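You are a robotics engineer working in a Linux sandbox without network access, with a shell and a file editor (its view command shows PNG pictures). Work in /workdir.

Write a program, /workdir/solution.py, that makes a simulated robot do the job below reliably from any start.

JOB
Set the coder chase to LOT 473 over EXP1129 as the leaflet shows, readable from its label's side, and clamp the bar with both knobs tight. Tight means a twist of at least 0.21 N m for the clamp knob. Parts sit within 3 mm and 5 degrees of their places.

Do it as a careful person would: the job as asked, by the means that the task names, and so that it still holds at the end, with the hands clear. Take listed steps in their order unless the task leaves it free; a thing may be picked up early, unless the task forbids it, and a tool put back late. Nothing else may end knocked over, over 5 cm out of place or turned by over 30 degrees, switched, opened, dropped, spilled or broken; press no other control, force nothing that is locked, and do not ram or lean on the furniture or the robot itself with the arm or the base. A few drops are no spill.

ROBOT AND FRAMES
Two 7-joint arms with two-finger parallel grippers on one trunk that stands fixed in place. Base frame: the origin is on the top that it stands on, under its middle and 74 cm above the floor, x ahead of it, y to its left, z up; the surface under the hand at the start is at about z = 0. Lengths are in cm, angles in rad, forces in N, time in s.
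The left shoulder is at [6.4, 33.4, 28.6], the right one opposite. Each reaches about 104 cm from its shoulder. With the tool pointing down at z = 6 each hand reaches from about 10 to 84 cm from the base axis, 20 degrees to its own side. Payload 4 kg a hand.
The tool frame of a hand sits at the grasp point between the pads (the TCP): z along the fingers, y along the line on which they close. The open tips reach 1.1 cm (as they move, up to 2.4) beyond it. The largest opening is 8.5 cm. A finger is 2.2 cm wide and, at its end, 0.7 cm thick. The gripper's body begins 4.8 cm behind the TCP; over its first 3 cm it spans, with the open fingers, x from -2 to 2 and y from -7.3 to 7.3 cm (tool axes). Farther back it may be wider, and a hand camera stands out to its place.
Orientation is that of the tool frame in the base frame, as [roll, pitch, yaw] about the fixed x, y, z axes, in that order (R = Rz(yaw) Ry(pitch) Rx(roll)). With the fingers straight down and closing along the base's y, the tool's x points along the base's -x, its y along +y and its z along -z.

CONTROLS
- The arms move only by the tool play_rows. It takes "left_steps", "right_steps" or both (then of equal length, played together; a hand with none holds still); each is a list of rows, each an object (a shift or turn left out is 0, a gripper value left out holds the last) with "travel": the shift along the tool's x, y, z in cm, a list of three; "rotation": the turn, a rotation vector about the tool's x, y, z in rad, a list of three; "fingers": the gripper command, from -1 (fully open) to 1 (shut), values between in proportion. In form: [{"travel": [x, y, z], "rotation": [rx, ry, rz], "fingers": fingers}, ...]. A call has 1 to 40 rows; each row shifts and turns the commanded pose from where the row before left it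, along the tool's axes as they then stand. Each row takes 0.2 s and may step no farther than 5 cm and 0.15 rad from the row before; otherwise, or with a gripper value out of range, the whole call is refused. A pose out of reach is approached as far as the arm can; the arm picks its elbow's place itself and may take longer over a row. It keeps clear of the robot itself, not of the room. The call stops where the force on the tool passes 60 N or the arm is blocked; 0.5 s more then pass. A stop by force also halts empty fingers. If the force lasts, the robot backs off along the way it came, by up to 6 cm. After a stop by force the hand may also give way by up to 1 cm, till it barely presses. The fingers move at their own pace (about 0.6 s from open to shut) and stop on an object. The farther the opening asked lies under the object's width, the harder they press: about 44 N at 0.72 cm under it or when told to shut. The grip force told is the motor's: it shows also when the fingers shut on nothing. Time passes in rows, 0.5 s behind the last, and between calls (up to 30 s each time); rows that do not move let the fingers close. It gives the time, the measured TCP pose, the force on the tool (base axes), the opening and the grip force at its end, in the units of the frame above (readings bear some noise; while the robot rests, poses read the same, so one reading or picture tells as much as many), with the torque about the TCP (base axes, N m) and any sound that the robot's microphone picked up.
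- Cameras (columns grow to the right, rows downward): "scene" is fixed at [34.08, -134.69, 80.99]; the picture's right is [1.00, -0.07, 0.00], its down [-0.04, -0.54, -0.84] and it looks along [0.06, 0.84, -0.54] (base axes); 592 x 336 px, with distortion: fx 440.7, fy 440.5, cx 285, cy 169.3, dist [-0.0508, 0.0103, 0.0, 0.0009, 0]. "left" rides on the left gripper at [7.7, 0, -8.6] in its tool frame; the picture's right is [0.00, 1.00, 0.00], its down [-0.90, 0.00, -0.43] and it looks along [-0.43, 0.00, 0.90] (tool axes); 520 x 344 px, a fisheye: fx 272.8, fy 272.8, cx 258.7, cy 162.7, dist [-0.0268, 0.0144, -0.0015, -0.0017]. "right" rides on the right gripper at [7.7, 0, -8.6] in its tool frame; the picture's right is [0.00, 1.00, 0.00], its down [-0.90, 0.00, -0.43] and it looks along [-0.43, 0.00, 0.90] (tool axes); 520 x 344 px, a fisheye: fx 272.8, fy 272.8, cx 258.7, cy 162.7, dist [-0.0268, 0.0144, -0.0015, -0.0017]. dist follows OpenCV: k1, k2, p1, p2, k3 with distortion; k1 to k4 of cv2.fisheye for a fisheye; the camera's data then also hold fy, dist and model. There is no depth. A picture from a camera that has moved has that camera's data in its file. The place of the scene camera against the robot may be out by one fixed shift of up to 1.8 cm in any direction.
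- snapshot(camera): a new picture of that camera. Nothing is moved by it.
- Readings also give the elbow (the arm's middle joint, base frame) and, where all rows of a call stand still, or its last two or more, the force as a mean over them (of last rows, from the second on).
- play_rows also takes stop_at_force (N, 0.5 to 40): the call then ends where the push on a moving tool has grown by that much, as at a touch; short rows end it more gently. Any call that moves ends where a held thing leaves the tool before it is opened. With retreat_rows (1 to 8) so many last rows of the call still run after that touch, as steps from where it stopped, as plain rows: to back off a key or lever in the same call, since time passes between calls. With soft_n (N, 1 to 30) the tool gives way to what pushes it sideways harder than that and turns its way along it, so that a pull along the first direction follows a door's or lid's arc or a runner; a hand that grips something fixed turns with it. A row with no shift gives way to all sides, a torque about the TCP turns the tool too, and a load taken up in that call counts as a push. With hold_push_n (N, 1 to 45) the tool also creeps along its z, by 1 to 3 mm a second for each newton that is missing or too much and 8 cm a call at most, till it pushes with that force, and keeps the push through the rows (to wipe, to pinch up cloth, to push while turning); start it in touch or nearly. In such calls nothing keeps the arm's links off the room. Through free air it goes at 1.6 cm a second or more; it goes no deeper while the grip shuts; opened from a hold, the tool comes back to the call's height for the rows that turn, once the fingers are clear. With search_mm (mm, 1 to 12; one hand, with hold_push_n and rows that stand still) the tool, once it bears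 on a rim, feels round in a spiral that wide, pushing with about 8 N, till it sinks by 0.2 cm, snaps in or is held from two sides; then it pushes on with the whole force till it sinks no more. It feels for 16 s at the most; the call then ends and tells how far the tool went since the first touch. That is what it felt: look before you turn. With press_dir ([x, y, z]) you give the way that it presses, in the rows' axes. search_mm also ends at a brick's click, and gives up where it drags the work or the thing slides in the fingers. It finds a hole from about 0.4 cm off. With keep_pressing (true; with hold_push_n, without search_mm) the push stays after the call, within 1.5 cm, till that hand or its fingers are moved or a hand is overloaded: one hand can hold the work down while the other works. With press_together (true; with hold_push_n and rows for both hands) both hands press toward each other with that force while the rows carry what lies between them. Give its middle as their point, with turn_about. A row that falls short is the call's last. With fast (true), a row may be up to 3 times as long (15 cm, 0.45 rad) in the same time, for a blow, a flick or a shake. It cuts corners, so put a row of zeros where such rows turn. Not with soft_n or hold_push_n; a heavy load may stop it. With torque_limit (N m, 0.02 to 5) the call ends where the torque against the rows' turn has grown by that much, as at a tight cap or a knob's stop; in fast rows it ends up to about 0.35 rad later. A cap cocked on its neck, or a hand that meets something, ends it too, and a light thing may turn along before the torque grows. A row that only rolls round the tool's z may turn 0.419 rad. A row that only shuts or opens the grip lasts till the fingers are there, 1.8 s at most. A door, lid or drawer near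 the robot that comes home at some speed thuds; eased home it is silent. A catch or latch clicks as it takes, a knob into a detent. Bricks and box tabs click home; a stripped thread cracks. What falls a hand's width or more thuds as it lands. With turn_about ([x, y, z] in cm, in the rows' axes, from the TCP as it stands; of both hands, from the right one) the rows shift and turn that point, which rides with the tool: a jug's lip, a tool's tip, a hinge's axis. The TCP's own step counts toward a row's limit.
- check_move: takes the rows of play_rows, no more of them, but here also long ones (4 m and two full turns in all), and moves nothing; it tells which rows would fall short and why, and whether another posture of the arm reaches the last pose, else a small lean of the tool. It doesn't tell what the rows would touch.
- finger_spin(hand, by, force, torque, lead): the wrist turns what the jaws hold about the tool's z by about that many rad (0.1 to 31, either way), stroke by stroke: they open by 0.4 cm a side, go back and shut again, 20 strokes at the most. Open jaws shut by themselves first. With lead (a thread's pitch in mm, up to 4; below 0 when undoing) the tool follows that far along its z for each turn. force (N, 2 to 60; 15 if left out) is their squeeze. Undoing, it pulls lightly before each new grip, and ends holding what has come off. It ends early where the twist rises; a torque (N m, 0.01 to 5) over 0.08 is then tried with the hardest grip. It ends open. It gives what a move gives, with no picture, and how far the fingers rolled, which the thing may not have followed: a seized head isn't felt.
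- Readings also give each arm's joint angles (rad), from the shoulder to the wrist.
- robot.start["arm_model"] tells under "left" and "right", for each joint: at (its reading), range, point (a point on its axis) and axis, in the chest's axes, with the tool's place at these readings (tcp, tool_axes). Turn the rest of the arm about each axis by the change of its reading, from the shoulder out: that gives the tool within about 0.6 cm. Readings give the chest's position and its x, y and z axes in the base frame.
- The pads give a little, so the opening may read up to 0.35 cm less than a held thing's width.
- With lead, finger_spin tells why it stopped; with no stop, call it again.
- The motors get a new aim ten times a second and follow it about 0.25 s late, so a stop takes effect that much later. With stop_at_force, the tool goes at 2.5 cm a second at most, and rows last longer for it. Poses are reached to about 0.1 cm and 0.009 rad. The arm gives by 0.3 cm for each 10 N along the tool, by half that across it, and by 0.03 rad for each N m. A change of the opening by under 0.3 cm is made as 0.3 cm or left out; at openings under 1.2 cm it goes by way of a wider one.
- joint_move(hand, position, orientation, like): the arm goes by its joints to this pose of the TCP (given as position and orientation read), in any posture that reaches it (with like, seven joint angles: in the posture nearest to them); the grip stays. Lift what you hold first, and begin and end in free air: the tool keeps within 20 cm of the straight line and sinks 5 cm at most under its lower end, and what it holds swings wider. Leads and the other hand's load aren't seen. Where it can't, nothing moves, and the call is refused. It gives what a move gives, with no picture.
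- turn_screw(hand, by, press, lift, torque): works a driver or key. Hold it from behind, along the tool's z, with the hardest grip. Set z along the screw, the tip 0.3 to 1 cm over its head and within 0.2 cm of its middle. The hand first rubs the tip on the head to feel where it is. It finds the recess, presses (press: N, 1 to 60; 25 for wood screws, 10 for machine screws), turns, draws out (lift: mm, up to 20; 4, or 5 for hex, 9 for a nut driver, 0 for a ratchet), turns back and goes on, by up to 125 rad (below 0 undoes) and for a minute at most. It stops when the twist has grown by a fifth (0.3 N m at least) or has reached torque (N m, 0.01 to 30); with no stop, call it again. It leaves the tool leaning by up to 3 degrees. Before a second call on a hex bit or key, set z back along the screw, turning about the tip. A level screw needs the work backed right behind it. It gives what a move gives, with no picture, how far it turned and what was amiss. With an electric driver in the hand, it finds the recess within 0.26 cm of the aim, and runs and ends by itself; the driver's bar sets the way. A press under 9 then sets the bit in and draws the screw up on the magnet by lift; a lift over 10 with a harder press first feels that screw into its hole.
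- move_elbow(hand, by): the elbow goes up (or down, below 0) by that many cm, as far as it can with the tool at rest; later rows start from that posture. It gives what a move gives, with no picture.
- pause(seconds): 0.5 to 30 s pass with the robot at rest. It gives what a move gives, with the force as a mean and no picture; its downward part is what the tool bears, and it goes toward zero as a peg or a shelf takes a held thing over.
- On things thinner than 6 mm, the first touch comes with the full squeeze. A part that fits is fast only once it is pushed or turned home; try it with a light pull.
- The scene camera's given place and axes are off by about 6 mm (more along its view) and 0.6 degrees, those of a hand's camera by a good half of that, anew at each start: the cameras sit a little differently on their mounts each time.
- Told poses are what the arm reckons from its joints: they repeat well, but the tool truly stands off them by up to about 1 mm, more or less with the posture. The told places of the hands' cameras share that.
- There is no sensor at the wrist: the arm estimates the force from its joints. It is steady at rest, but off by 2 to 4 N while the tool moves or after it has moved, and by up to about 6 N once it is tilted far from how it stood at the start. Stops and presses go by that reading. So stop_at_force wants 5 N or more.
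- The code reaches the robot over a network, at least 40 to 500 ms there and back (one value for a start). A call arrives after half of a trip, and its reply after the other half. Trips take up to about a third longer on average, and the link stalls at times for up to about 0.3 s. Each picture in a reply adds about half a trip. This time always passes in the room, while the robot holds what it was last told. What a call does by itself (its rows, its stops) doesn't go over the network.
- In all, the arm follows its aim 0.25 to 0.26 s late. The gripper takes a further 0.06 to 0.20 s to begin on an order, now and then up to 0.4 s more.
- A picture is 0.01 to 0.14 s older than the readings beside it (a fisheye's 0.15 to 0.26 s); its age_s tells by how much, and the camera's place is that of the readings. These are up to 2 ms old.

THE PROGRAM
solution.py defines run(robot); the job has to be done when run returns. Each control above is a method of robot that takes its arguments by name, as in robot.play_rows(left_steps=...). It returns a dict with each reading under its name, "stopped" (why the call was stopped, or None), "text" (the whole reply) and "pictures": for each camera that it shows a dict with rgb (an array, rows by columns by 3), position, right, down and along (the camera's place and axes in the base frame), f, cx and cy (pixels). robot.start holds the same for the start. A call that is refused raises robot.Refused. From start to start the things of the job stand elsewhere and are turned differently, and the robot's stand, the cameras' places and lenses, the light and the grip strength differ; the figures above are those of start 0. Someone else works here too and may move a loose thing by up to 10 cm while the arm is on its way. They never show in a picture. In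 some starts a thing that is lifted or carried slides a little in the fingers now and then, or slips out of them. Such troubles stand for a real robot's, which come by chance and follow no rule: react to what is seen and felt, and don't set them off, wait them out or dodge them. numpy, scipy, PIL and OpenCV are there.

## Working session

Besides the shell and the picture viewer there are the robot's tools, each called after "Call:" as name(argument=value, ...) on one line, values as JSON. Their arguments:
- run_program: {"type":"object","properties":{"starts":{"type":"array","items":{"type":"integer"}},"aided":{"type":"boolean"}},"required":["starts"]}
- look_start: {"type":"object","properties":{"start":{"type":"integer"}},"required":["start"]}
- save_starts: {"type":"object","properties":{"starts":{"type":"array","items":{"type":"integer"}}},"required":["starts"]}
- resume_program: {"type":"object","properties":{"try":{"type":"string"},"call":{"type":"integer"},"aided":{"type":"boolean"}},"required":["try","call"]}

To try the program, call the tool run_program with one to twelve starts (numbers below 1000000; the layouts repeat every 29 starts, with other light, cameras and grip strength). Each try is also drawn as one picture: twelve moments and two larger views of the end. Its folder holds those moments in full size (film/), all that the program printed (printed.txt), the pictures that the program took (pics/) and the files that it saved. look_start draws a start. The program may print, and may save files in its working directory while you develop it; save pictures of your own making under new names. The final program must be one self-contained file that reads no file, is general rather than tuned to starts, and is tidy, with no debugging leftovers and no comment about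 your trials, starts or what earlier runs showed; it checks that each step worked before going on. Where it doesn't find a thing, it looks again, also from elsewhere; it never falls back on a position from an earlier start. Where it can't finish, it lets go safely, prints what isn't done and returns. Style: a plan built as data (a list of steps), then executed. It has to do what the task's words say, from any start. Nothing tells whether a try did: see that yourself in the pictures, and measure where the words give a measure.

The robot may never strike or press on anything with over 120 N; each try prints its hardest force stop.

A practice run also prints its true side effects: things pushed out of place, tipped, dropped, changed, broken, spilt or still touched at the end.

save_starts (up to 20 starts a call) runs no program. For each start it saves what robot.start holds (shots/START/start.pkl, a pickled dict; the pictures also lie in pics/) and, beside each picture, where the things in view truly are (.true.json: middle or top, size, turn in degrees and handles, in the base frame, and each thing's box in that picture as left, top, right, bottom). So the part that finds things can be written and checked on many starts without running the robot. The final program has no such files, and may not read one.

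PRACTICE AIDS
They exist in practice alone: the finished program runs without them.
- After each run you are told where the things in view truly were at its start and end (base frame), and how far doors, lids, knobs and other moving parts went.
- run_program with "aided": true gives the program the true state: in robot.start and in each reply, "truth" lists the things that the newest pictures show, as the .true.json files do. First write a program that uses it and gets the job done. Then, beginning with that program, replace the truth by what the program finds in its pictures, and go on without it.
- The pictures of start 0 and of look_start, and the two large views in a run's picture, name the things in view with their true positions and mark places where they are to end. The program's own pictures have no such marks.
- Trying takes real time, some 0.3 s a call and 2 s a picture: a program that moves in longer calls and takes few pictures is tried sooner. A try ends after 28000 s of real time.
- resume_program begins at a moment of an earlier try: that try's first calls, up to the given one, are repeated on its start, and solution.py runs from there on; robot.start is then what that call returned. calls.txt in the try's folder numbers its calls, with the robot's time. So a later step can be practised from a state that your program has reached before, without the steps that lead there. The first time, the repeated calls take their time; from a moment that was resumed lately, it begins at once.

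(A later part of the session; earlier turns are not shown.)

View /workdir/tmp/a.png

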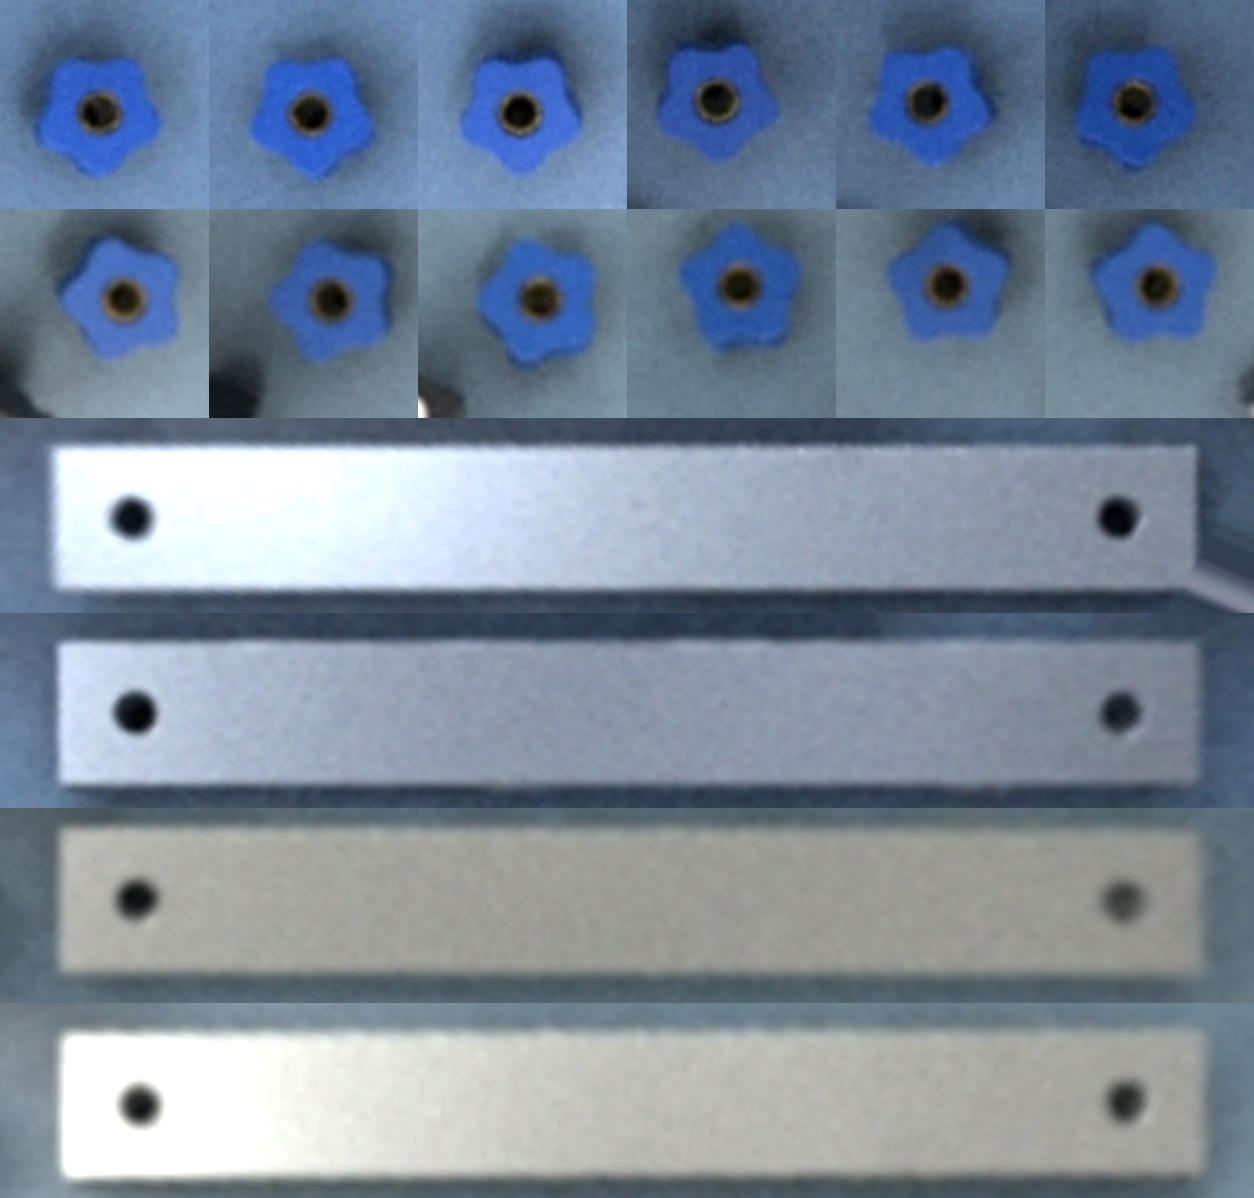

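```bash
cd /workdir; wc -l dev/p*.py; cat dev/build.sh; cat dev/p0_head.py dev/p1_geom.py dev/p2_arm.py
```

```text
   18 dev/p0_head.py
  118 dev/p1_geom.py
  122 dev/p2_arm.py
  269 dev/p3_picture.py
   75 dev/p4_room.py
  245 dev/p5_parts.py
  224 dev/p6_hand.py
  184 dev/p7_cell.py
  126 dev/p8_grips.py
  160 dev/p9_job.py
 1541 total
#!/bin/bash
# dev/build.sh final  -> tidy file;  dev/build.sh [extra.py] -> with recorder
cd /workdir
if [ "$1" = final ]; then cat dev/p[0-9]*.py | grep -v '#D$' > solution.py; else cat dev/p[0-9]*.py "$@" dev/wrap.py > solution.py; fi
python3 -c "import ast;ast.parse(open('solution.py').read())"; wc -l solution.py
"""Set the coder chase to LOT 473 over EXP1129 and clamp the bar with both knobs.

Lengths are in cm, angles in rad, forces in N.  The job is the list PLAN at the end of this file.
"""
import collections
import contextlib
import copy
import heapq
import itertools
import math
from dataclasses import dataclass, field

import cv2
import numpy as np
from scipy.ndimage import map_coordinates
from scipy.optimize import least_squares
from scipy.spatial.transform import Rotation

# ---------------------------------------------------------------- geometry

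UP = np.array([0.0, 0.0, 1.0])


class Trouble(Exception):
    """A step did not work out."""


def wrap(angle):
    return (angle + math.pi) % (2 * math.pi) - math.pi


def turn(rotvec):
    return Rotation.from_rotvec(rotvec).as_matrix()


def turn_vector(matrix):
    return Rotation.from_matrix(matrix).as_rotvec()


def frame(position=(0, 0, 0), rotvec=(0, 0, 0)):
    """A 4 x 4 pose."""
    pose = np.eye(4)
    pose[:3, :3], pose[:3, 3] = turn(np.array(rotvec, float)), position
    return pose


def flat(x, y, yaw, z=0.0):
    """The pose of something that stands level."""
    return frame((x, y, z), (0, 0, yaw))


def yaw_of(pose):
    return math.atan2(pose[1, 0], pose[0, 0])


def inverse(pose):
    return np.linalg.inv(pose)


def apply(pose, points):
    return np.asarray(points, float) @ pose[:3, :3].T + pose[:3, 3]


def shifted(pose, shift):
    """The pose moved along the base axes."""
    return frame(shift) @ pose


def raised(pose, height):
    return shifted(pose, (0, 0, height))


def apart(a, b):
    """Distance and angle between two poses."""
    return np.linalg.norm(a[:3, 3] - b[:3, 3]), np.linalg.norm(turn_vector(a[:3, :3].T @ b[:3, :3]))


def between(a, b, share):
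    """The pose part of the straight way from a to b."""
    step = inverse(a) @ b
    return a @ frame(step[:3, 3] * share, turn_vector(step[:3, :3]) * share)


def pointing_down(x, y, z, yaw, lean=0.0):
    """A tool pose with the camera toward yaw, leaning about the line on which the fingers close."""
    return flat(x, y, yaw, z) @ frame(rotvec=(math.pi, 0, 0)) @ frame(rotvec=(0, lean, 0))


@dataclass
class Box:
    pose: np.ndarray
    half: np.ndarray

    def distance(self, points):
        beyond = np.abs((points - self.pose[:3, 3]) @ self.pose[:3, :3]) - self.half
        return np.linalg.norm(np.maximum(beyond, 0), axis=-1) + np.minimum(beyond.max(axis=-1), 0)

    def hides(self, eye, points):
        """Whether the box lies between the eye and each point."""
        start = (eye - self.pose[:3, 3]) @ self.pose[:3, :3]
        way = (points - eye) @ self.pose[:3, :3]
        way = np.where(np.abs(way) < 1e-9, 1e-9, way)
        a, b = (-self.half - start) / way, (self.half - start) / way
        enter, leave = np.minimum(a, b).max(axis=-1), np.maximum(a, b).min(axis=-1)
        return (enter < leave) & (enter < 0.998) & (leave > 0)


def box(pose, low, high):
    """A box between two corners that are given in the axes of pose."""
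    low, high = np.array(low, float), np.array(high, float)
    return Box(pose @ frame((low + high) / 2), (high - low) / 2)


@dataclass
class Rod:
    a: np.ndarray
    b: np.ndarray
    radius: float

    def distance(self, points):
        way = self.b - self.a
        share = np.clip((points - self.a) @ way / max(way @ way, 1e-9), 0, 1)
        return np.linalg.norm(points - self.a - share[..., None] * way, axis=-1) - self.radius

    def hides(self, eye, points):
        sight, way, gap = points - eye, self.b - self.a, eye - self.a
        ss, sw, sg = (sight * sight).sum(-1), sight @ way, sight @ gap
        share = np.clip((ss * (way @ gap) - sw * sg) / np.maximum(ss * (way @ way) - sw * sw, 1e-9), 0, 1)
        along = np.clip((sw * share - sg) / ss, 0, 1)
        return self.distance(eye + along[..., None] * sight) < 0


def rod(a, b, radius):
    return Rod(np.array(a, float), np.array(b, float), radius)


# ---------------------------------------------------------------- the robot's body

FULL_OPENING = 8.5
MAST = [rod((0, 0, 9), (-16, 0, 74), 2.3), rod((-16, 0, 74), (-16, 0, 92), 3.0),
        rod((0, 0, 0), (0, 0, 4), 4.6), box(np.eye(4), (-11.5, -3.2, 8.5), (8.2, 3.2, 13))]
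PALM = np.array([(0, 0, -9.5, 4.1), (0, 0, -13, 4.1), (0, 0, -17, 4.1), (0, 0, -21, 4.1), (0, 0, -26, 4.6),
                 (7.7, 0, -10.2, 2.4), (4.8, 0, -12, 1.6), (-4.4, 0, -11.5, 2.3),
                 (5.6, -3, -17, 2.3), (5.6, 0, -17, 2.3), (5.6, 3, -17, 2.3)])


def tip_reach(opening):
    """How far the finger tips stand beyond the TCP: they swing forward as they close."""
    return math.sqrt(5.712 ** 2 - (min(opening, FULL_OPENING) / 2 - 0.49) ** 2) - 3.24


def hand_balls(opening):
    """Balls (x, y, z, radius) in the tool's axes that cover the hand."""
    tip, half, balls = tip_reach(opening), opening / 2, []
    for side in (-1, 1):
        balls += [(x, side * (half + 0.35), tip - back, 0.4) for x in (-0.75, 0, 0.75) for back in (0.4, 1.1)]
        balls += [(x, side * (half + 0.6), tip - 2.3, 0.8) for x in (-0.45, 0.45)]
        balls += [(0, side * (half + 1.2), tip - 4.6, 1.7), (0, side * (0.55 * half + 3.0), -5.5, 2.0)]
    return np.vstack([balls, PALM])


def finger_boxes(tool, opening):
    """What the fingers and their links cover in the hand's own pictures."""
    tip, half, boxes = tip_reach(opening), opening / 2, [box(tool, (-2.2, -4.5, -9), (2.2, 4.5, -4.6))]
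    for side in (-1, 1):
        for width, inner, outer, near, far in ((1.2, -0.05, 0.9, 0.1, -1.5), (1.2, -0.05, 1.5, -1.5, -3.9),
                                               (2.0, -0.2, 3.6, -3.4, -9)):
            low, high = sorted((side * (half + inner), side * (half + outer)))
            boxes.append(box(tool, (-width, low, tip + far), (width, high, tip + near)))
    return boxes


class Arm:
    """The links of one arm, for postures with the elbow straight above the line from shoulder to wrist."""

    def __init__(self, name, start):
        model = start["arm_model"][name]
        points, axes = np.array(model["point"]), np.array(model["axis"])
        tcp = np.array(model["tcp"])
        for j, angle in enumerate(model["at"]):
            back = turn(-axes[j] / np.linalg.norm(axes[j]) * angle)
            points[j + 1:] = (points[j + 1:] - points[j]) @ back.T + points[j]
            axes[j + 1:] = axes[j + 1:] @ back.T
            tcp = back @ (tcp - points[j]) + points[j]
        self.name = name
        self.signs = np.sign(axes.sum(axis=1))
        self.limits = np.array(model["range"])
        self.shoulder = np.array([*points[0, :2], points[1, 2]]) + start["chest position"]
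        self.upper, self.fore = points[3, 2] - points[1, 2], points[5, 2] - points[3, 2]
        self.hand = tcp[2] - points[5, 2]

    def posture(self, tools):
        """Joint angles, elbows, wrists and the room left to the joints' ends, for an array of tool poses."""
        wrists = tools[:, :3, 3] - self.hand * tools[:, :3, 2]
        way = wrists - self.shoulder
        length, out = np.linalg.norm(way, axis=1), np.hypot(way[:, 0], way[:, 1])
        bend = (length ** 2 - self.upper ** 2 - self.fore ** 2) / (2 * self.upper * self.fore)
        q = np.zeros((len(tools), 7))
        q[:, 0], q[:, 3] = np.arctan2(way[:, 1], way[:, 0]), np.arccos(np.clip(bend, -1, 1))
        q[:, 1] = np.arctan2(out, way[:, 2]) - np.arctan2(self.fore * np.sin(q[:, 3]),
                                                          self.upper + self.fore * np.cos(q[:, 3]))
        forearm = Rotation.from_euler("ZY", np.c_[q[:, 0], q[:, 1] + q[:, 3]]).as_matrix()
        rest = forearm.transpose(0, 2, 1) @ tools[:, :3, :3] * (-1, -1, 1)
        side = np.where(rest[:, 0, 2] < 0, -1, 1)
        q[:, 4] = np.arctan2(side * rest[:, 1, 2], side * rest[:, 0, 2])
        q[:, 5] = side * np.arccos(np.clip(rest[:, 2, 2], -1, 1))
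        q[:, 6] = np.arctan2(side * rest[:, 2, 1], -side * rest[:, 2, 0])
        elbows = self.shoulder + self.upper * np.c_[np.sin(q[:, 1]) * np.cos(q[:, 0]),
                                                    np.sin(q[:, 1]) * np.sin(q[:, 0]), np.cos(q[:, 1])]
        q *= self.signs
        room = np.minimum(q - self.limits[:, 0], self.limits[:, 1] - q) - (0.2, 0.1, 0, 0.015, 0.1, 0.08, 0.1)
        room[:, 3] = np.minimum(room[:, 3], q[:, 3] - 0.25)
        return q, elbows, wrists, room.min(axis=1)

    def link_balls(self, elbows, wrists):
        """Centres and radii of the balls that cover the upper arm and the forearm."""
        shares = np.linspace(0, 1, 7)[None, :, None]
        upper = self.shoulder + (elbows[:, None] - self.shoulder) * shares[:, 2:]
        fore = elbows[:, None] + (wrists - elbows)[:, None] * shares[:, 1:]
        return np.concatenate([upper, fore], axis=1), np.array([6, 6, 6, 6.5, 7, 6, 5.5, 5, 5, 5, 5.5])

    def column(self):
        return rod((*self.shoulder[:2], 0), self.shoulder - 12 * UP, 4.8)

    def solids(self, tool, elbow):
        """The arm as it stands in the way of the other one, or of a camera."""
        wrist = tool[:3, 3] - self.hand * tool[:3, 2]
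        return [self.column(), rod(self.shoulder - 10 * UP, self.shoulder, 6.0), rod(self.shoulder, elbow, 6.0),
                rod(elbow, wrist, 5.5), rod(wrist, apply(tool, (0, 0, -10)), 5.0)]

    def polar(self, tool):
        """A tool pose as the wrist's bearing, distance and height, the hand's spin and its tilt."""
        way = tool[:3, 3] - self.hand * tool[:3, 2] - self.shoulder
        bearing = math.atan2(way[1], way[0])
        axes = turn(-bearing * UP) @ tool[:3, :3]
        pivot = np.cross(-UP, axes[:, 2])
        tilt = pivot * math.acos(np.clip(-axes[2, 2], -1, 1)) / max(np.linalg.norm(pivot), 1e-9)
        return np.array([bearing, math.hypot(*way[:2]), way[2], yaw_of(turn(-tilt) @ axes), *tilt[:2]])

    def from_polar(self, values):
        """The tool poses for an array of polar values."""
        bearing, out, height, spin = values[:, :4].T
        zero = np.zeros(len(values))
        axes = (Rotation.from_rotvec(np.c_[zero, zero, bearing]) * Rotation.from_rotvec(np.c_[values[:, 4:], zero])
                * Rotation.from_rotvec(np.c_[zero, zero, spin])).as_matrix() * (1, -1, -1)
        tools = np.tile(np.eye(4), (len(values), 1, 1))
        tools[:, :3, :3] = axes
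        tools[:, :3, 3] = (self.shoulder + np.c_[out * np.cos(bearing), out * np.sin(bearing), height]
                           + self.hand * axes[:, :, 2])
        return tools

    def sweep(self, a, b):
        """Tool poses, close together, on the way round the shoulder between two polar values."""
        steps = np.abs(b - a) * (max(a[1], b[1]) + 8, 1, 1, 12, 30, 30)
        count = int(np.linalg.norm(steps) / 2.0) + 2
        return self.from_polar(np.linspace(a, b, count))
```

```bash
cd /workdir; cat dev/p3_picture.py dev/p4_room.py
```

```text
# ---------------------------------------------------------------- pictures


class Picture:
    """A picture with its camera, and the solids that are known to stand in its view."""

    def __init__(self, data, blockers, tint=None):
        axes = np.array([data["right"], data["down"], data["along"]], float).T
        self.told = frame(data["position"], Rotation.from_matrix(axes).as_rotvec())
        self.pose = self.told
        self.focal, self.centre = np.array([data["f"], data["fy"]]), np.array([data["cx"], data["cy"]])
        self.lens, self.fisheye = np.array(data["dist"], float), data["model"] == "fisheye"
        self.blockers = list(blockers)
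        self.rgb = data["rgb"].astype(np.float32)
        logs = np.log(cv2.GaussianBlur(self.rgb, (0, 0), 0.7) + 6)
        blue, light = logs[..., 2] - logs[..., 0], logs[..., 1]
        self.tint = self.bench_tint(blue, light) if tint is None else tint
        bench = (np.abs(blue - self.tint) < 0.07) & (light > 3.9)
        self.level = np.median(light[bench]) if bench.mean() > 0.02 else np.percentile(light, 65)
        # Both are zero on the bench's blue top, whatever the light and the camera's colour cast.
        self.blue, self.light = blue - self.tint, light - self.level

    @staticmethod
    def bench_tint(blue, light):
        values = blue[(light > 3.9) & (blue < 1.0)]
        tint = np.percentile(values, 90)
        for _ in range(5):
            tint = np.median(values[np.abs(values - tint) <= 0.1])
        return tint

    @property
    def eye(self):
        return self.pose[:3, 3]

    def project(self, points, pose=None):
        pose = self.pose if pose is None else pose
        local = (points - pose[:3, 3]) @ pose[:3, :3]
        side, k = np.hypot(local[..., 0], local[..., 1]) + 1e-9, self.lens
        if self.fisheye:
            angle = np.arctan2(side, local[..., 2])
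            radius = angle * np.polyval([k[3], k[2], k[1], k[0], 1], np.minimum(angle, 1.3) ** 2)
        else:
            slope = side / np.maximum(local[..., 2], 1e-3)
            radius = slope * np.polyval([k[4], k[1], k[0], 1], np.minimum(slope, 1.5) ** 2)
        return self.centre + self.focal * local[..., :2] * (radius / side)[..., None]

    def inside(self, pixels, border=3):
        size = np.array(self.rgb.shape[1::-1])
        within = ((pixels > border) & (pixels < size - 1 - border)).all(axis=-1)
        return within & (np.linalg.norm(pixels - self.centre, axis=-1) < 1.05 * self.focal[0])

    def sees(self, points, also=()):
        seen = self.inside(self.project(points))
        for solid in (*self.blockers, *also):
            seen[seen] = ~solid.hides(self.eye, points[seen])
        return seen

    def sample(self, image, pixels):
        grid = pixels.astype(np.float32).reshape(-1, pixels.shape[-2], 2)
        values = cv2.remap(image, grid, None, cv2.INTER_LINEAR, borderMode=cv2.BORDER_REPLICATE)
        return values.reshape(pixels.shape[:-1] + image.shape[2:])

    def at(self, image, points):
        return self.sample(image, self.project(points))

    def sharpness(self, points):
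        """Pixels to the centimetre on a level face, along its most foreshortened way."""
        way = self.eye - points
        return self.focal[0] * way[..., 2] / (way * way).sum(axis=-1)


def lattice(xs, ys, z=0.0):
    """Points in rows of equal y."""
    x, y = np.meshgrid(xs, ys)
    return np.stack([x, y, np.full(x.shape, z, float)], axis=-1)


def lattice_index(points, spots):
    """Rows and columns of the lattice points nearest to the spots."""
    index = np.round((spots - points[0, 0])[..., 1::-1] / (points[0, 1, 0] - points[0, 0, 0])).astype(int)
    return tuple(np.clip(index, 0, np.array(points.shape[:2]) - 1).T)


def span(half, step):
    count = round(half / step)
    return np.arange(-count, count + 1) * step


def blur(image, sigma):
    return cv2.GaussianBlur(np.asarray(image, np.float32), (0, 0), sigma)


def best_matches(layers, pattern, points, yaws, count=1, gap=6.0):
    """Where a pattern, turned by any of the yaws, answers most to maps that lie over a lattice of points.

    pattern(x, y) gives one weight for each map.  The result is a list of (score, pose), best first.
    """
    step = points[0, 1, 0] - points[0, 0, 0]
    local = lattice(span(pattern.radius, step), span(pattern.radius, step))
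    best, best_yaw = np.full(points.shape[:2], -np.inf), np.zeros(points.shape[:2])
    for yaw in yaws:
        x, y, _ = np.moveaxis(local @ turn(yaw * UP), -1, 0)
        weights = [np.asarray(w, np.float32) for w in pattern(x, y, yaw)]
        score = sum(cv2.filter2D(np.asarray(layer, np.float32), -1, w, borderType=cv2.BORDER_CONSTANT)
                    for layer, w in zip(layers, weights)) * step ** 2
        best_yaw[score > best] = yaw
        best = np.maximum(best, score)
    found = []
    for _ in range(count):
        index = np.unravel_index(best.argmax(), best.shape)
        found.append((best[index], flat(*points[index][:2], best_yaw[index])))
        best[np.linalg.norm(points - points[index], axis=-1) < gap] = -np.inf
    return found


def within(x, y, half_x, half_y, soft=0.25):
    """1 inside a rectangle about the origin, 0 outside, with a soft rim."""
    return np.clip((half_x - np.abs(x)) / soft + 0.5, 0, 1) * np.clip((half_y - np.abs(y)) / soft + 0.5, 0, 1)


def bench_shows(picture, points):
    """Whether the picture has the bench's colour at each point."""
    return (np.abs(picture.at(picture.blue, points)) < 0.12) & (picture.at(picture.light, points) > -0.7)


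def mosaic(pictures, points, feature, also=()):
    """The mean of feature(picture) over the pictures that see each point, weighted by their sharpness."""
    total, weight = 0.0, 0.0
    for picture in pictures:
        share = picture.sees(points, also) * np.maximum(picture.sharpness(points), 0) ** 2
        total, weight = total + share * feature(picture), weight + share
    return total / (weight + 1.0), np.sqrt(weight)


@dataclass
class Outline:
    """Points on a thing's edges, each with the way along its edge and the way in which a picture's value rises."""
    channel: str
    points: np.ndarray
    along: np.ndarray
    rising: np.ndarray
    least: float
    rim: bool = False

    @staticmethod
    def of(channel, sides, step, least, sign=1, rim=False):
        """From sides (a, b) that go anticlockwise round an area; sign is 1 where the value is higher outside.

        Of a rim, only the sides count behind which the camera sees the bench.
        """
        points, along = [], []
        for a, b in np.array(sides, float):
            length = np.linalg.norm(b - a)
            count = max(1, round(length / step))
            points += [a + (b - a) * (i + 0.5) / count for i in range(count)]
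            along += [(b - a) / length] * count
        return Outline(channel, np.array(points), np.array(along), sign * np.cross(along, UP), least, rim)


def rectangle(x, y, z, half_x, half_y, trim=0.25):
    """Its four sides, without the corners."""
    corners = np.array([(x - half_x, y - half_y, z), (x + half_x, y - half_y, z),
                        (x + half_x, y + half_y, z), (x - half_x, y + half_y, z)])
    sides = []
    for a, b in zip(corners, np.roll(corners, -1, axis=0)):
        cut = trim * (b - a) / np.linalg.norm(b - a)
        sides.append((a + cut, b - cut))
    return sides


def circle(x, y, z, radius, count=16):
    corners = [(x + radius * math.cos(a), y + radius * math.sin(a), z) for a in np.linspace(0, 2 * math.pi, count + 1)]
    return list(zip(corners, corners[1:]))


@dataclass
class Sighting:
    """Where a picture shows the points of an outline; only the place across each edge counts."""
    picture: Picture
    points: np.ndarray
    pixels: np.ndarray
    across: np.ndarray
    sought: int

    def errors(self, pose, camera=None):
        return ((self.picture.project(apply(pose, self.points), camera) - self.pixels) * self.across).sum(axis=1)


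def sight(picture, pose, outline, reach, own=()):
    """Looks for each point of the outline up to reach from where it should show."""
    seen = picture.sees(apply(pose, outline.points), [Box(pose @ b.pose, b.half) for b in own])
    if outline.rim:
        seen &= ((apply(inverse(pose), picture.eye) - outline.points) * np.cross(outline.along, UP)).sum(axis=1) < 0
    points = outline.points[seen]
    if not len(points):
        return Sighting(picture, points, np.zeros((0, 2)), np.zeros((0, 2)), 0)
    pixels = picture.project(apply(pose, points))
    along, rising = (picture.project(apply(pose, points + 0.1 * way[seen])) - pixels
                     for way in (outline.along, outline.rising))
    along /= np.linalg.norm(along, axis=1, keepdims=True)
    across = along[:, ::-1] * (1, -1)
    scale = (across * rising).sum(axis=1)
    across *= np.sign(scale)[:, None]
    reaches = np.maximum(np.abs(scale) * 10 * reach, 1.5)[:, None]
    offsets = span(reaches.max() + 1.5, 0.25)
    line = pixels[:, None] + across[:, None] * offsets[:, None]
    image = getattr(picture, outline.channel)
    profile = sum(picture.sample(image, line + along[:, None] * s) for s in (-1, 0, 1)) / 3
    slope = np.gradient(cv2.GaussianBlur(profile, (9, 1), 2.0), axis=1) * 4
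    peak = (slope > np.roll(slope, 1, 1)) & (slope >= np.roll(slope, -1, 1)) & (np.abs(offsets) <= reaches)
    worth = np.where(peak & (slope > outline.least), slope * (1 - 0.6 * (offsets / reaches) ** 2), 0)
    rows = np.flatnonzero(worth.max(axis=1) > 0)
    columns = worth[rows].argmax(axis=1)
    before, top, after = (slope[rows, columns + k] for k in (-1, 0, 1))
    found = offsets[columns] + 0.125 * (before - after) / (before - 2 * top + after)
    return Sighting(picture, points[rows], pixels[rows] + across[rows] * found[:, None], across[rows], len(points))


def nudged(pose, values):
    return pose @ frame(values[:3], values[3:6])


def softened(errors, scale):
    """Errors that count less and less beyond the scale."""
    return np.sign(errors) * np.sqrt(np.log1p((errors / scale) ** 2))


def fit_outlines(pictures, pose, outlines, spread, reaches, own=()):
    """The pose at which the outlines best meet the pictures' edges, and the share of each outline that does.

    spread says how far the pose may be off along and about its own axes.
    """
    spread, values = np.array(spread, float), np.zeros(6)
    for reach in reaches:
        groups = [[sight(p, nudged(pose, values * spread), outline, reach, own) for p in pictures]
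                  for outline in outlines]

        def errors(v):
            moved = nudged(pose, v * spread)
            return np.concatenate([v] + [softened(s.errors(moved), max(4 * reach, 0.7)) for g in groups for s in g])
        values = least_squares(errors, values, max_nfev=15).x
    pose = nudged(pose, values * spread)
    met = [sum((np.abs(s.errors(pose)) < max(4 * reaches[-1], 1.0)).sum() for s in group)
           / max(sum(s.sought for s in group), 8) for group in groups]
    return pose, met


def fit_mount(pictures, pose, outlines, own):
    """How a camera truly sits on its mount, from its pictures of one thing that stands on the bench.

    The result is the camera's correction, the thing's pose and the least share of its outlines that a picture meets.
    """
    spread, values = np.array([0.4, 0.4, 0.4, 0.008, 0.008, 0.008, 1, 1, 0.05, 0.002, 0.002, 0.05]), np.zeros(12)
    for reach in (0.9, 0.6, 0.35, 0.2, 0.15):
        for picture in pictures:
            picture.pose = nudged(picture.told, values * spread)
        groups = [[sight(p, nudged(pose, (values * spread)[6:]), o, reach, own) for o in outlines] for p in pictures]

        def errors(v):
            moved, mount = nudged(pose, (v * spread)[6:]), nudged(np.eye(4), v * spread)
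            return np.concatenate([v] + [softened(s.errors(moved, s.picture.told @ mount), max(4 * reach, 0.6))
                                         for group in groups for s in group])
        values = least_squares(errors, values, max_nfev=15).x
    mount, pose = nudged(np.eye(4), values * spread), nudged(pose, (values * spread)[6:])
    met = [sum((np.abs(s.errors(pose, s.picture.told @ mount)) < 1).sum() for s in group)
           / max(sum(s.sought for s in group), 8) for group in groups]
    return mount, pose, min(met)


# ---------------------------------------------------------------- the bench and what stands on it for good

REACHED = lattice(np.arange(-25, 100, 0.5), np.arange(-95, 95, 0.5))
SHEET_WIDTH, SHEET_HEIGHT, SHEET_LEAN, WALL_BEHIND = 42.0, 31.3, math.radians(29), 19.0
TRAY_HALF, TRAY_TOP = (7.5, 5.3), 2.4


def sheet_of(leaflet):
    """The leaflet's sheet: x along its foot, y up its face."""
    return leaflet @ frame(rotvec=(math.pi / 2 - SHEET_LEAN, 0, 0))


def leaflet_solids(leaflet):
    """The sheet and its prop."""
    half = SHEET_WIDTH / 2 + 0.4
    return [box(sheet_of(leaflet), (-half, -0.4, -1.5), (half, SHEET_HEIGHT, 0.4)),
            box(leaflet, (-half, 0, -1), (half, WALL_BEHIND, 0.5)), box(leaflet, (-half, 9, 0), (half, WALL_BEHIND, 14))]


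def find_wall(pictures, leaflet):
    """The back of the bench, where its blue top ends behind the leaflet."""
    sides = [((55, 0, 0), (24, 0, 0)), ((-24, 0, 0), (-55, 0, 0))]
    wall, _ = fit_outlines(pictures, leaflet @ frame((0, WALL_BEHIND, 0)), [Outline.of("blue", sides, 2, 0.02, -1)],
                           (0, 3, 0, 0, 0, 0.1), (8, 4, 2))
    return wall


def find_leaflet(pictures):
    """The leaflet by its foot, a pale edge of its width on the blue top, and by the printed sheet above that."""
    def slope(picture, axis):
        paleness = np.clip(-picture.at(picture.blue, REACHED), 0.1, 0.3) * (picture.at(picture.light, REACHED) > -0.4)
        return np.gradient(blur(paleness, 1.2), axis=axis)

    def foot(x, y, yaw):
        along = 2 * within(x, y, SHEET_WIDTH / 2, 1.0) - within(x, y, SHEET_WIDTH / 2 + 8, 1.0)
        return -math.sin(yaw) * along, math.cos(yaw) * along
    foot.radius = SHEET_WIDTH / 2 + 9

    def printed(leaflet):
        face = apply(sheet_of(leaflet), lattice(span(19.5, 0.75), np.arange(1.5, 27, 0.75)))
        paper, seen = mosaic(pictures, face, lambda p: p.at(p.blue, face) < -0.2)
        ink, _ = mosaic(pictures, face, lambda p: p.at(np.abs(p.light - blur(p.light, 3)), face) > 0.1)
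        return paper[seen > 2].mean() * min(ink[seen > 2].mean() / 0.15, 1) if (seen > 2).mean() > 0.3 else 0

    lean, half = sheet_of(np.eye(4)), SHEET_WIDTH / 2
    outlines = []
    for side in (((-half, 0, 0), (half, 0, 0)), ((half, 1, 0), (half, 16, 0)), ((-half, 16, 0), (-half, 1, 0))):
        level = Outline.of("blue", [side], 1.5, 0.04)
        outlines.append(Outline("blue", *(apply(lean, v) for v in (level.points, level.along, level.rising)), 0.04))
    layers = [mosaic(pictures, REACHED, lambda p: slope(p, axis))[0] for axis in (1, 0)]
    best, leaflet = 0.0, None
    for _, pose in best_matches(layers, foot, REACHED, np.radians(np.arange(0, 360, 2)), count=12):
        if printed(pose) > 0.6:
            pose, met = fit_outlines(pictures, pose, outlines, (5, 2, 0, 0, 0, 0.1), (6, 3, 1.5))
            score = printed(pose) * met[0] * (met[1] + met[2]) / 2
            if score > best:
                best, leaflet = score, pose
    return leaflet, best


def find_trays(pictures):
    """The wooden trays, which hold spare type that is to be left alone."""
    points = REACHED + TRAY_TOP * UP

    def wood(picture):
        return (picture.at(picture.blue, points) < -0.6) & (picture.at(picture.light, points) > -1.0)

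    def board(x, y, yaw):
        return [2 * within(x, y, *TRAY_HALF) - within(x, y, TRAY_HALF[0] + 1.5, TRAY_HALF[1] + 1.5)]
    board.radius = 12

    found = best_matches([mosaic(pictures, points, wood)[0]], board, points, np.radians(np.arange(0, 180, 2)), 4, 12)
    return [pose for score, pose in found if score > 55]
```

```bash
cd /workdir; cat dev/p5_parts.py
```

```text
# ---------------------------------------------------------------- the parts
# Each part's pose has its origin in the middle of its top face.  The chase's x runs along its rows and its label
# lies toward -y; a block's sign stands upright toward +y.

CHASE_HALF, CHASE_TOP = (12.03, 5.25), 2.7
PITCH, ROW_OFFSET, POCKET_HALF = 2.25, 2.6, (0.76, 0.95)
LABEL_Y, LABEL_HALF = -4.52, (4.44, 0.45)
STUD_X, SHOULDER, STUD_TIP = 10.2, 1.5, 4.0
HEAD_HALF, HEAD_HEIGHT, TYPE_HEIGHT = (1.0, 1.4), 1.5, 3.8
BAR_HALF, BAR_HEIGHT, BAR_HOLE = (11.8, 1.5), 1.0, 0.45
KNOB_RADIUS, KNOB_HEIGHT, KNOB_BORE = 1.6, 1.9, 0.55
POCKETS = [(row, column) for row in (0, 1) for column in range(7)]

# The white signs, as strokes through points (x, y, x, y, ...) on the top face, in 0.1 mm.  F, 5 and 8 are spare type.
UNDERLINE = (-55, -92, 55, -92)
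SIGNS = {
    "L": [(-39, 75, -41, -50, 42, -50)],
    "O": [(-15, 72, -44, 48, -51, -2, -32, -42, 7, -53, 41, -33, 52, 16, 39, 57, 9, 72)],
    "T": [(-51, 71, 51, 71), (0, 71, 0, -53)],
    "E": [(44, 71, -46, 72, -47, -50, 49, -50), (-40, 12, 38, 11)],
    "X": [(-42, 74, 45, -52), (40, 74, -46, -54)],
    "P": [(-44, -54, -47, 71, 18, 70, 44, 56, 45, 20, 20, 1, -40, 0)],
    "F": [(44, 74, -40, 72, -37, -54), (-36, 4, 42, 4)],
    "1": [(-38, 54, 3, 74, 0, -40), (-38, -51, 38, -51)],
    "2": [(-34, 49, -20, 67, 9, 71, 34, 59, 35, 26, -23, -25, -38, -52, 41, -51)],
    "3": [(-35, 51, -16, 70, 23, 67, 37, 45, 17, 11, -4, 10, 15, 11, 41, -20, 27, -48, -13, -52, -38, -31)],
    "4": [(25, -52, 23, 81, -51, -19, 46, -23)],
    "5": [(35, 73, -29, 74, -34, 15, 12, 25, 36, 11, 40, -28, 17, -50, -16, -50, -37, -32)],
    "7": [(-39, 70, 41, 70, -5, -12, -14, -54)],
    "8": [(-21, 19, -39, 57, -23, 78, 10, 82, 35, 65, 24, 22, -19, 21, -40, -13, -28, -37, 0, -50, 30, -40, 43, -10,
           19, 22)],
    "9": [(41, 10, -14, -1, -34, 16, -33, 55, -9, 71, 19, 68, 35, 48, 37, -21, 18, -48, -12, -52, -32, -39)],
}
STROKE, UNDERLINE_STROKE = 0.148, 0.097


@dataclass(eq=False)
class Part:
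    kind: str
    pose: np.ndarray
    sign: str = ""
    match: float = 0.0
    sharpness: float = 0.0
    placed: bool = False

    def boxes(self):
        """Its shape, in its own axes."""
        own = np.eye(4)
        if self.kind == "type":
            return [box(own, (-HEAD_HALF[0], -HEAD_HALF[1], -HEAD_HEIGHT), (*HEAD_HALF, 0)),
                    box(own, (-0.78, -0.98, -TYPE_HEIGHT), (0.78, 0.98, -HEAD_HEIGHT))]
        if self.kind == "bar":
            return [box(own, (-BAR_HALF[0], -BAR_HALF[1], -BAR_HEIGHT), (*BAR_HALF, 0))]
        if self.kind == "knob":
            return [box(flat(0, 0, yaw), (-1.4, -0.8, -KNOB_HEIGHT), (1.4, 0.8, 0)) for yaw in (0, 1.05, 2.1)]
        return [box(own, (-CHASE_HALF[0], -CHASE_HALF[1], -CHASE_TOP), (*CHASE_HALF, -0.02)),
                *(box(own, (x - 0.6, -0.6, 0), (x + 0.6, 0.6, STUD_TIP)) for x in (-STUD_X, STUD_X))]

    def solids(self):
        return [Box(self.pose @ b.pose, b.half) for b in self.boxes()]

    def face(self):
        """Points spread over the middle of its top."""
        return apply(self.pose, lattice(span(0.8, 0.2), span(0.8, 0.2)).reshape(-1, 3))

    def balls(self, pose):
        """Balls (x, y, z, radius) that cover it while it is carried at that pose."""
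        if self.kind == "type":
            balls = np.array([(0, y, -0.8, 1.25) for y in (-0.55, 0.55)] + [(0, 0, -2.7, 1.1)])
        elif self.kind == "bar":
            balls = np.array([(x, y, -0.4, 0.75) for x in span(11.2, 1.4) for y in (-0.85, 0.85)])
        else:
            balls = np.array([(0.7 * math.cos(a), 0.7 * math.sin(a), -0.95, 0.95) for a in span(2.4, 1.2)])
        return np.c_[apply(pose, balls[:, :3]), balls[:, 3]]


def pocket_place(pocket):
    """Where a block's top is when it sits in that pocket, in the chase's axes; row 0 is the upper line."""
    row, column = pocket
    return frame(((column - 3) * PITCH, ROW_OFFSET * (1 - 2 * row), HEAD_HEIGHT))


# ---------------------------------------------------------------- finding the parts

FACE = lattice(span(1.6, 0.05), span(1.6, 0.05))


def stroke_cover(stroke, half_width):
    points = np.reshape(stroke, (-1, 2)) / 100
    distance = np.min([rod((*a, 0), (*b, 0), half_width).distance(FACE) for a, b in zip(points, points[1:])], axis=0)
    return np.clip(0.5 - distance / 0.05, 0, 1)


SIGN_IMAGES = {sign: np.max([stroke_cover(s, STROKE) for s in strokes] + [stroke_cover(UNDERLINE, UNDERLINE_STROKE)],
                            axis=0).astype(np.float32) for sign, strokes in SIGNS.items()}


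def normalised(rows):
    rows = rows - rows.mean(axis=-1, keepdims=True)
    return rows / (np.linalg.norm(rows, axis=-1, keepdims=True) + 1e-6)


def sign_bank():
    """Every sign at every 10 degrees, as rows to be compared with a round patch."""
    disc = np.linalg.norm(FACE[::2, ::2], axis=-1) < 1.32
    names, rows = [], []
    for (sign, image), degrees in itertools.product(SIGN_IMAGES.items(), range(0, 360, 10)):
        turned = cv2.warpAffine(blur(image, 2.6), cv2.getRotationMatrix2D((32, 32), -degrees, 1), image.shape)
        names.append((sign, math.radians(degrees)))
        rows.append(turned[::2, ::2][disc])
    return disc, names, normalised(np.array(rows))


def fit_sign(picture, pose, sign, spread, also=()):
    """The pose near the given one at which the sign best matches the picture, and how well it does (up to 1)."""
    spread = np.array(spread, float)
    used = within(FACE[..., 0], FACE[..., 1], HEAD_HALF[0] - 0.15, HEAD_HALF[1] - 0.2) > 0.5
    used &= np.indices(used.shape).sum(axis=0) % 2 == 0
    seen = picture.sees(apply(pose, FACE[used]), also)
    if seen.mean() < 0.6:
        return pose, 0.0
    points, green = FACE[used][seen], np.ascontiguousarray(picture.rgb[..., 1])
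    pixel = np.linalg.norm(pose[:3, 3] - picture.eye) / picture.focal[0] / 0.05
    wanted = normalised(blur(SIGN_IMAGES[sign], 0.6 + 0.85 * pixel)[used][seen])

    def shown(values):
        pixels = picture.project(apply(nudged(pose, values * spread), points))
        return normalised(map_coordinates(green, pixels.T[::-1], order=1, mode="nearest"))

    values = least_squares(lambda v: np.concatenate([v, 60 * (shown(v) - wanted)]), np.zeros(6), max_nfev=25).x
    return nudged(pose, values * spread), float(shown(values) @ wanted)


def read_block(picture, spot, bank):
    """The standing block whose sign shows at about that spot."""
    disc, names, rows = bank
    patch = picture.at(picture.rgb[..., 1].copy(), lattice(span(2.4, 0.1), span(2.4, 0.1)) + spot)
    strokes = cv2.morphologyEx(patch, cv2.MORPH_TOPHAT, cv2.getStructuringElement(cv2.MORPH_ELLIPSE, (9, 9)))
    windows = np.lib.stride_tricks.sliding_window_view(strokes[3:-3, 3:-3], disc.shape)
    scores = normalised(windows[..., disc]) @ rows.T
    red = np.median(picture.at(picture.blue, lattice(span(0.8, 0.1), span(0.8, 0.1)) + spot)) < -0.5
    scores[..., [sign.isalpha() != red for sign, _ in names]] = -1
    tried, best = [], Part("type", frame(spot))
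    for index in np.argsort(-scores.max(axis=(0, 1)))[:40]:
        sign, yaw = names[index]
        row, column = np.unravel_index(scores[..., index].argmax(), scores.shape[:2])
        if len(tried) == 4 or scores[row, column, index] < 0.5:
            break
        if not any(sign == s and abs(wrap(yaw - y)) < 0.6 for s, y in tried):
            tried.append((sign, yaw))
            start = flat(spot[0] + 0.1 * (column - 5), spot[1] + 0.1 * (row - 5), yaw, spot[2])
            pose, match = fit_sign(picture, start, sign, (0.3, 0.3, 0, 0, 0, 0.2))
            if match > best.match:
                best = Part("type", pose, sign, match, picture.sharpness(spot))
    return best


def area_in_view(picture, z, step, reach=42):
    """A lattice at that height round the point below the camera."""
    return lattice(span(reach, step) + picture.eye[0], span(reach, step) + picture.eye[1], z)


def peaks(values, points, least, gap):
    """The points at which the values are highest within the gap, best first."""
    size = 2 * round(gap / (points[0, 1, 0] - points[0, 0, 0])) + 1
    top = (values >= cv2.dilate(values, np.ones((size, size), np.uint8))) & (values > least)
    return points[top][np.argsort(-values[top])]


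def find_blocks(picture, bank):
    """The standing blocks that a picture shows: a bright spot of fine strokes, not blue, within a darker rim."""
    points = area_in_view(picture, TYPE_HEIGHT, 0.15, min(42, 1.4 * picture.eye[2]))
    light = picture.at(picture.light, points)
    spot = blur(light, 3.0) - blur(light, 6.0)
    strokes = blur(np.maximum(light - blur(light, 2.0), 0), 3.0)
    likely = np.sqrt(np.maximum(spot * strokes, 0)) * (blur(picture.at(picture.blue, points), 3.0) < -0.1)
    spots = peaks(likely * (picture.sharpness(points) > 4.5), points, 0.03, 1.0)
    spots = [spot for spot in spots[:120] if picture.sees(spot + lattice((-1.1, 1.1), (-1.1, 1.1))).all()]
    return [block for block in (read_block(picture, spot, bank) for spot in spots[:40]) if block.match > 0.86]


def chase_outlines(filled):
    pockets = [side for pocket in POCKETS if pocket not in filled
               for side in rectangle(*pocket_place(pocket)[:2, 3], 0, *POCKET_HALF)]
    return [Outline.of("light", pockets, 0.4, 0.06), Outline.of("blue", rectangle(0, 0, 0, *CHASE_HALF), 0.8, 0.025, rim=True),
            Outline.of("blue", rectangle(0, LABEL_Y, 0, *LABEL_HALF, 0.15), 0.6, 0.04, -1)]


def find_chase(pictures, filled):
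    """The chase by its two rows of dark pockets or heads on a grey plate; its label tells which way round it is."""
    points = REACHED + CHASE_TOP * UP

    def dark(picture):
        return np.clip(picture.at(blur(picture.light, 9) - picture.light, points), -0.3, 0.3)

    def grey(picture):
        return np.abs(picture.at(picture.blue, points) + 0.3) < 0.18

    def plate(x, y, yaw):
        rows, top = within(x, np.abs(y) - ROW_OFFSET, 3.5 * PITCH, POCKET_HALF[1]), within(x, y, *CHASE_HALF)
        around = within(x, y, CHASE_HALF[0] + 1.5, CHASE_HALF[1] + 1.5)
        return 4 * (rows - top * rows.sum() / top.sum()), 0.5 * (2 * top - around - rows)
    plate.radius = 15.5

    layers = [mosaic(pictures, points, feature)[0] for feature in (dark, grey)]
    score, pose = best_matches(layers, plate, points, np.radians(np.arange(0, 180, 2)))[0]
    label = lattice(span(LABEL_HALF[0], 0.2), span(0.8, 0.2) + LABEL_Y)
    ways = [raised(pose, CHASE_TOP) @ flat(0, 0, yaw) for yaw in (0, math.pi)]
    blues = [mosaic(pictures, apply(way, label), lambda p: p.at(p.blue, apply(way, label)) > 0.12)[0].mean()
             for way in ways]
    return ways[int(np.argmax(blues))], score, blues


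BAR_OUTLINES = [Outline.of("blue", rectangle(0, 0, 0, *BAR_HALF), 0.7, 0.02, rim=True),
                Outline.of("light", circle(-STUD_X, 0, 0, BAR_HOLE) + circle(STUD_X, 0, 0, BAR_HOLE), 1, 0.05)]


def find_bar(pictures, also):
    """The bar: a grey strip of its size on the blue top."""
    points = REACHED + BAR_HEIGHT * UP

    def grey(picture):
        return 2.0 * ((np.abs(picture.at(picture.blue, points) + 0.3) < 0.18) & (picture.at(picture.light, points) > -0.5)) - 1

    def strip(x, y, yaw):
        return [2 * within(x, y, *BAR_HALF) - within(x, y, BAR_HALF[0] + 1.5, BAR_HALF[1] + 1.3)]
    strip.radius = 14

    layer = mosaic(pictures, points, grey, also)[0]
    score, pose = best_matches([layer], strip, points, np.radians(np.arange(0, 180, 2)))[0]
    return raised(pose, BAR_HEIGHT), score


KNOB_OUTLINES = [Outline.of("blue", circle(0, 0, 0, KNOB_BORE, 24), 1, 0.05)]


def find_knobs(picture, also):
    """The knobs that a picture shows: round spots of a deeper blue than the bench's."""
    points = area_in_view(picture, KNOB_HEIGHT - 0.4, 0.2, min(42, 1.4 * picture.eye[2]))
    deep = picture.at(picture.blue, points) > 0.25
    spots = peaks(blur(deep, 4.0) * (picture.sharpness(points) > 3.5), points, 0.45, 2.0)
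    return [Part("knob", frame((*spot[:2], KNOB_HEIGHT)), sharpness=picture.sharpness(spot)) for spot in spots
            if picture.sees(spot + lattice((-1, 1), (-1, 1)), also).all()]
```

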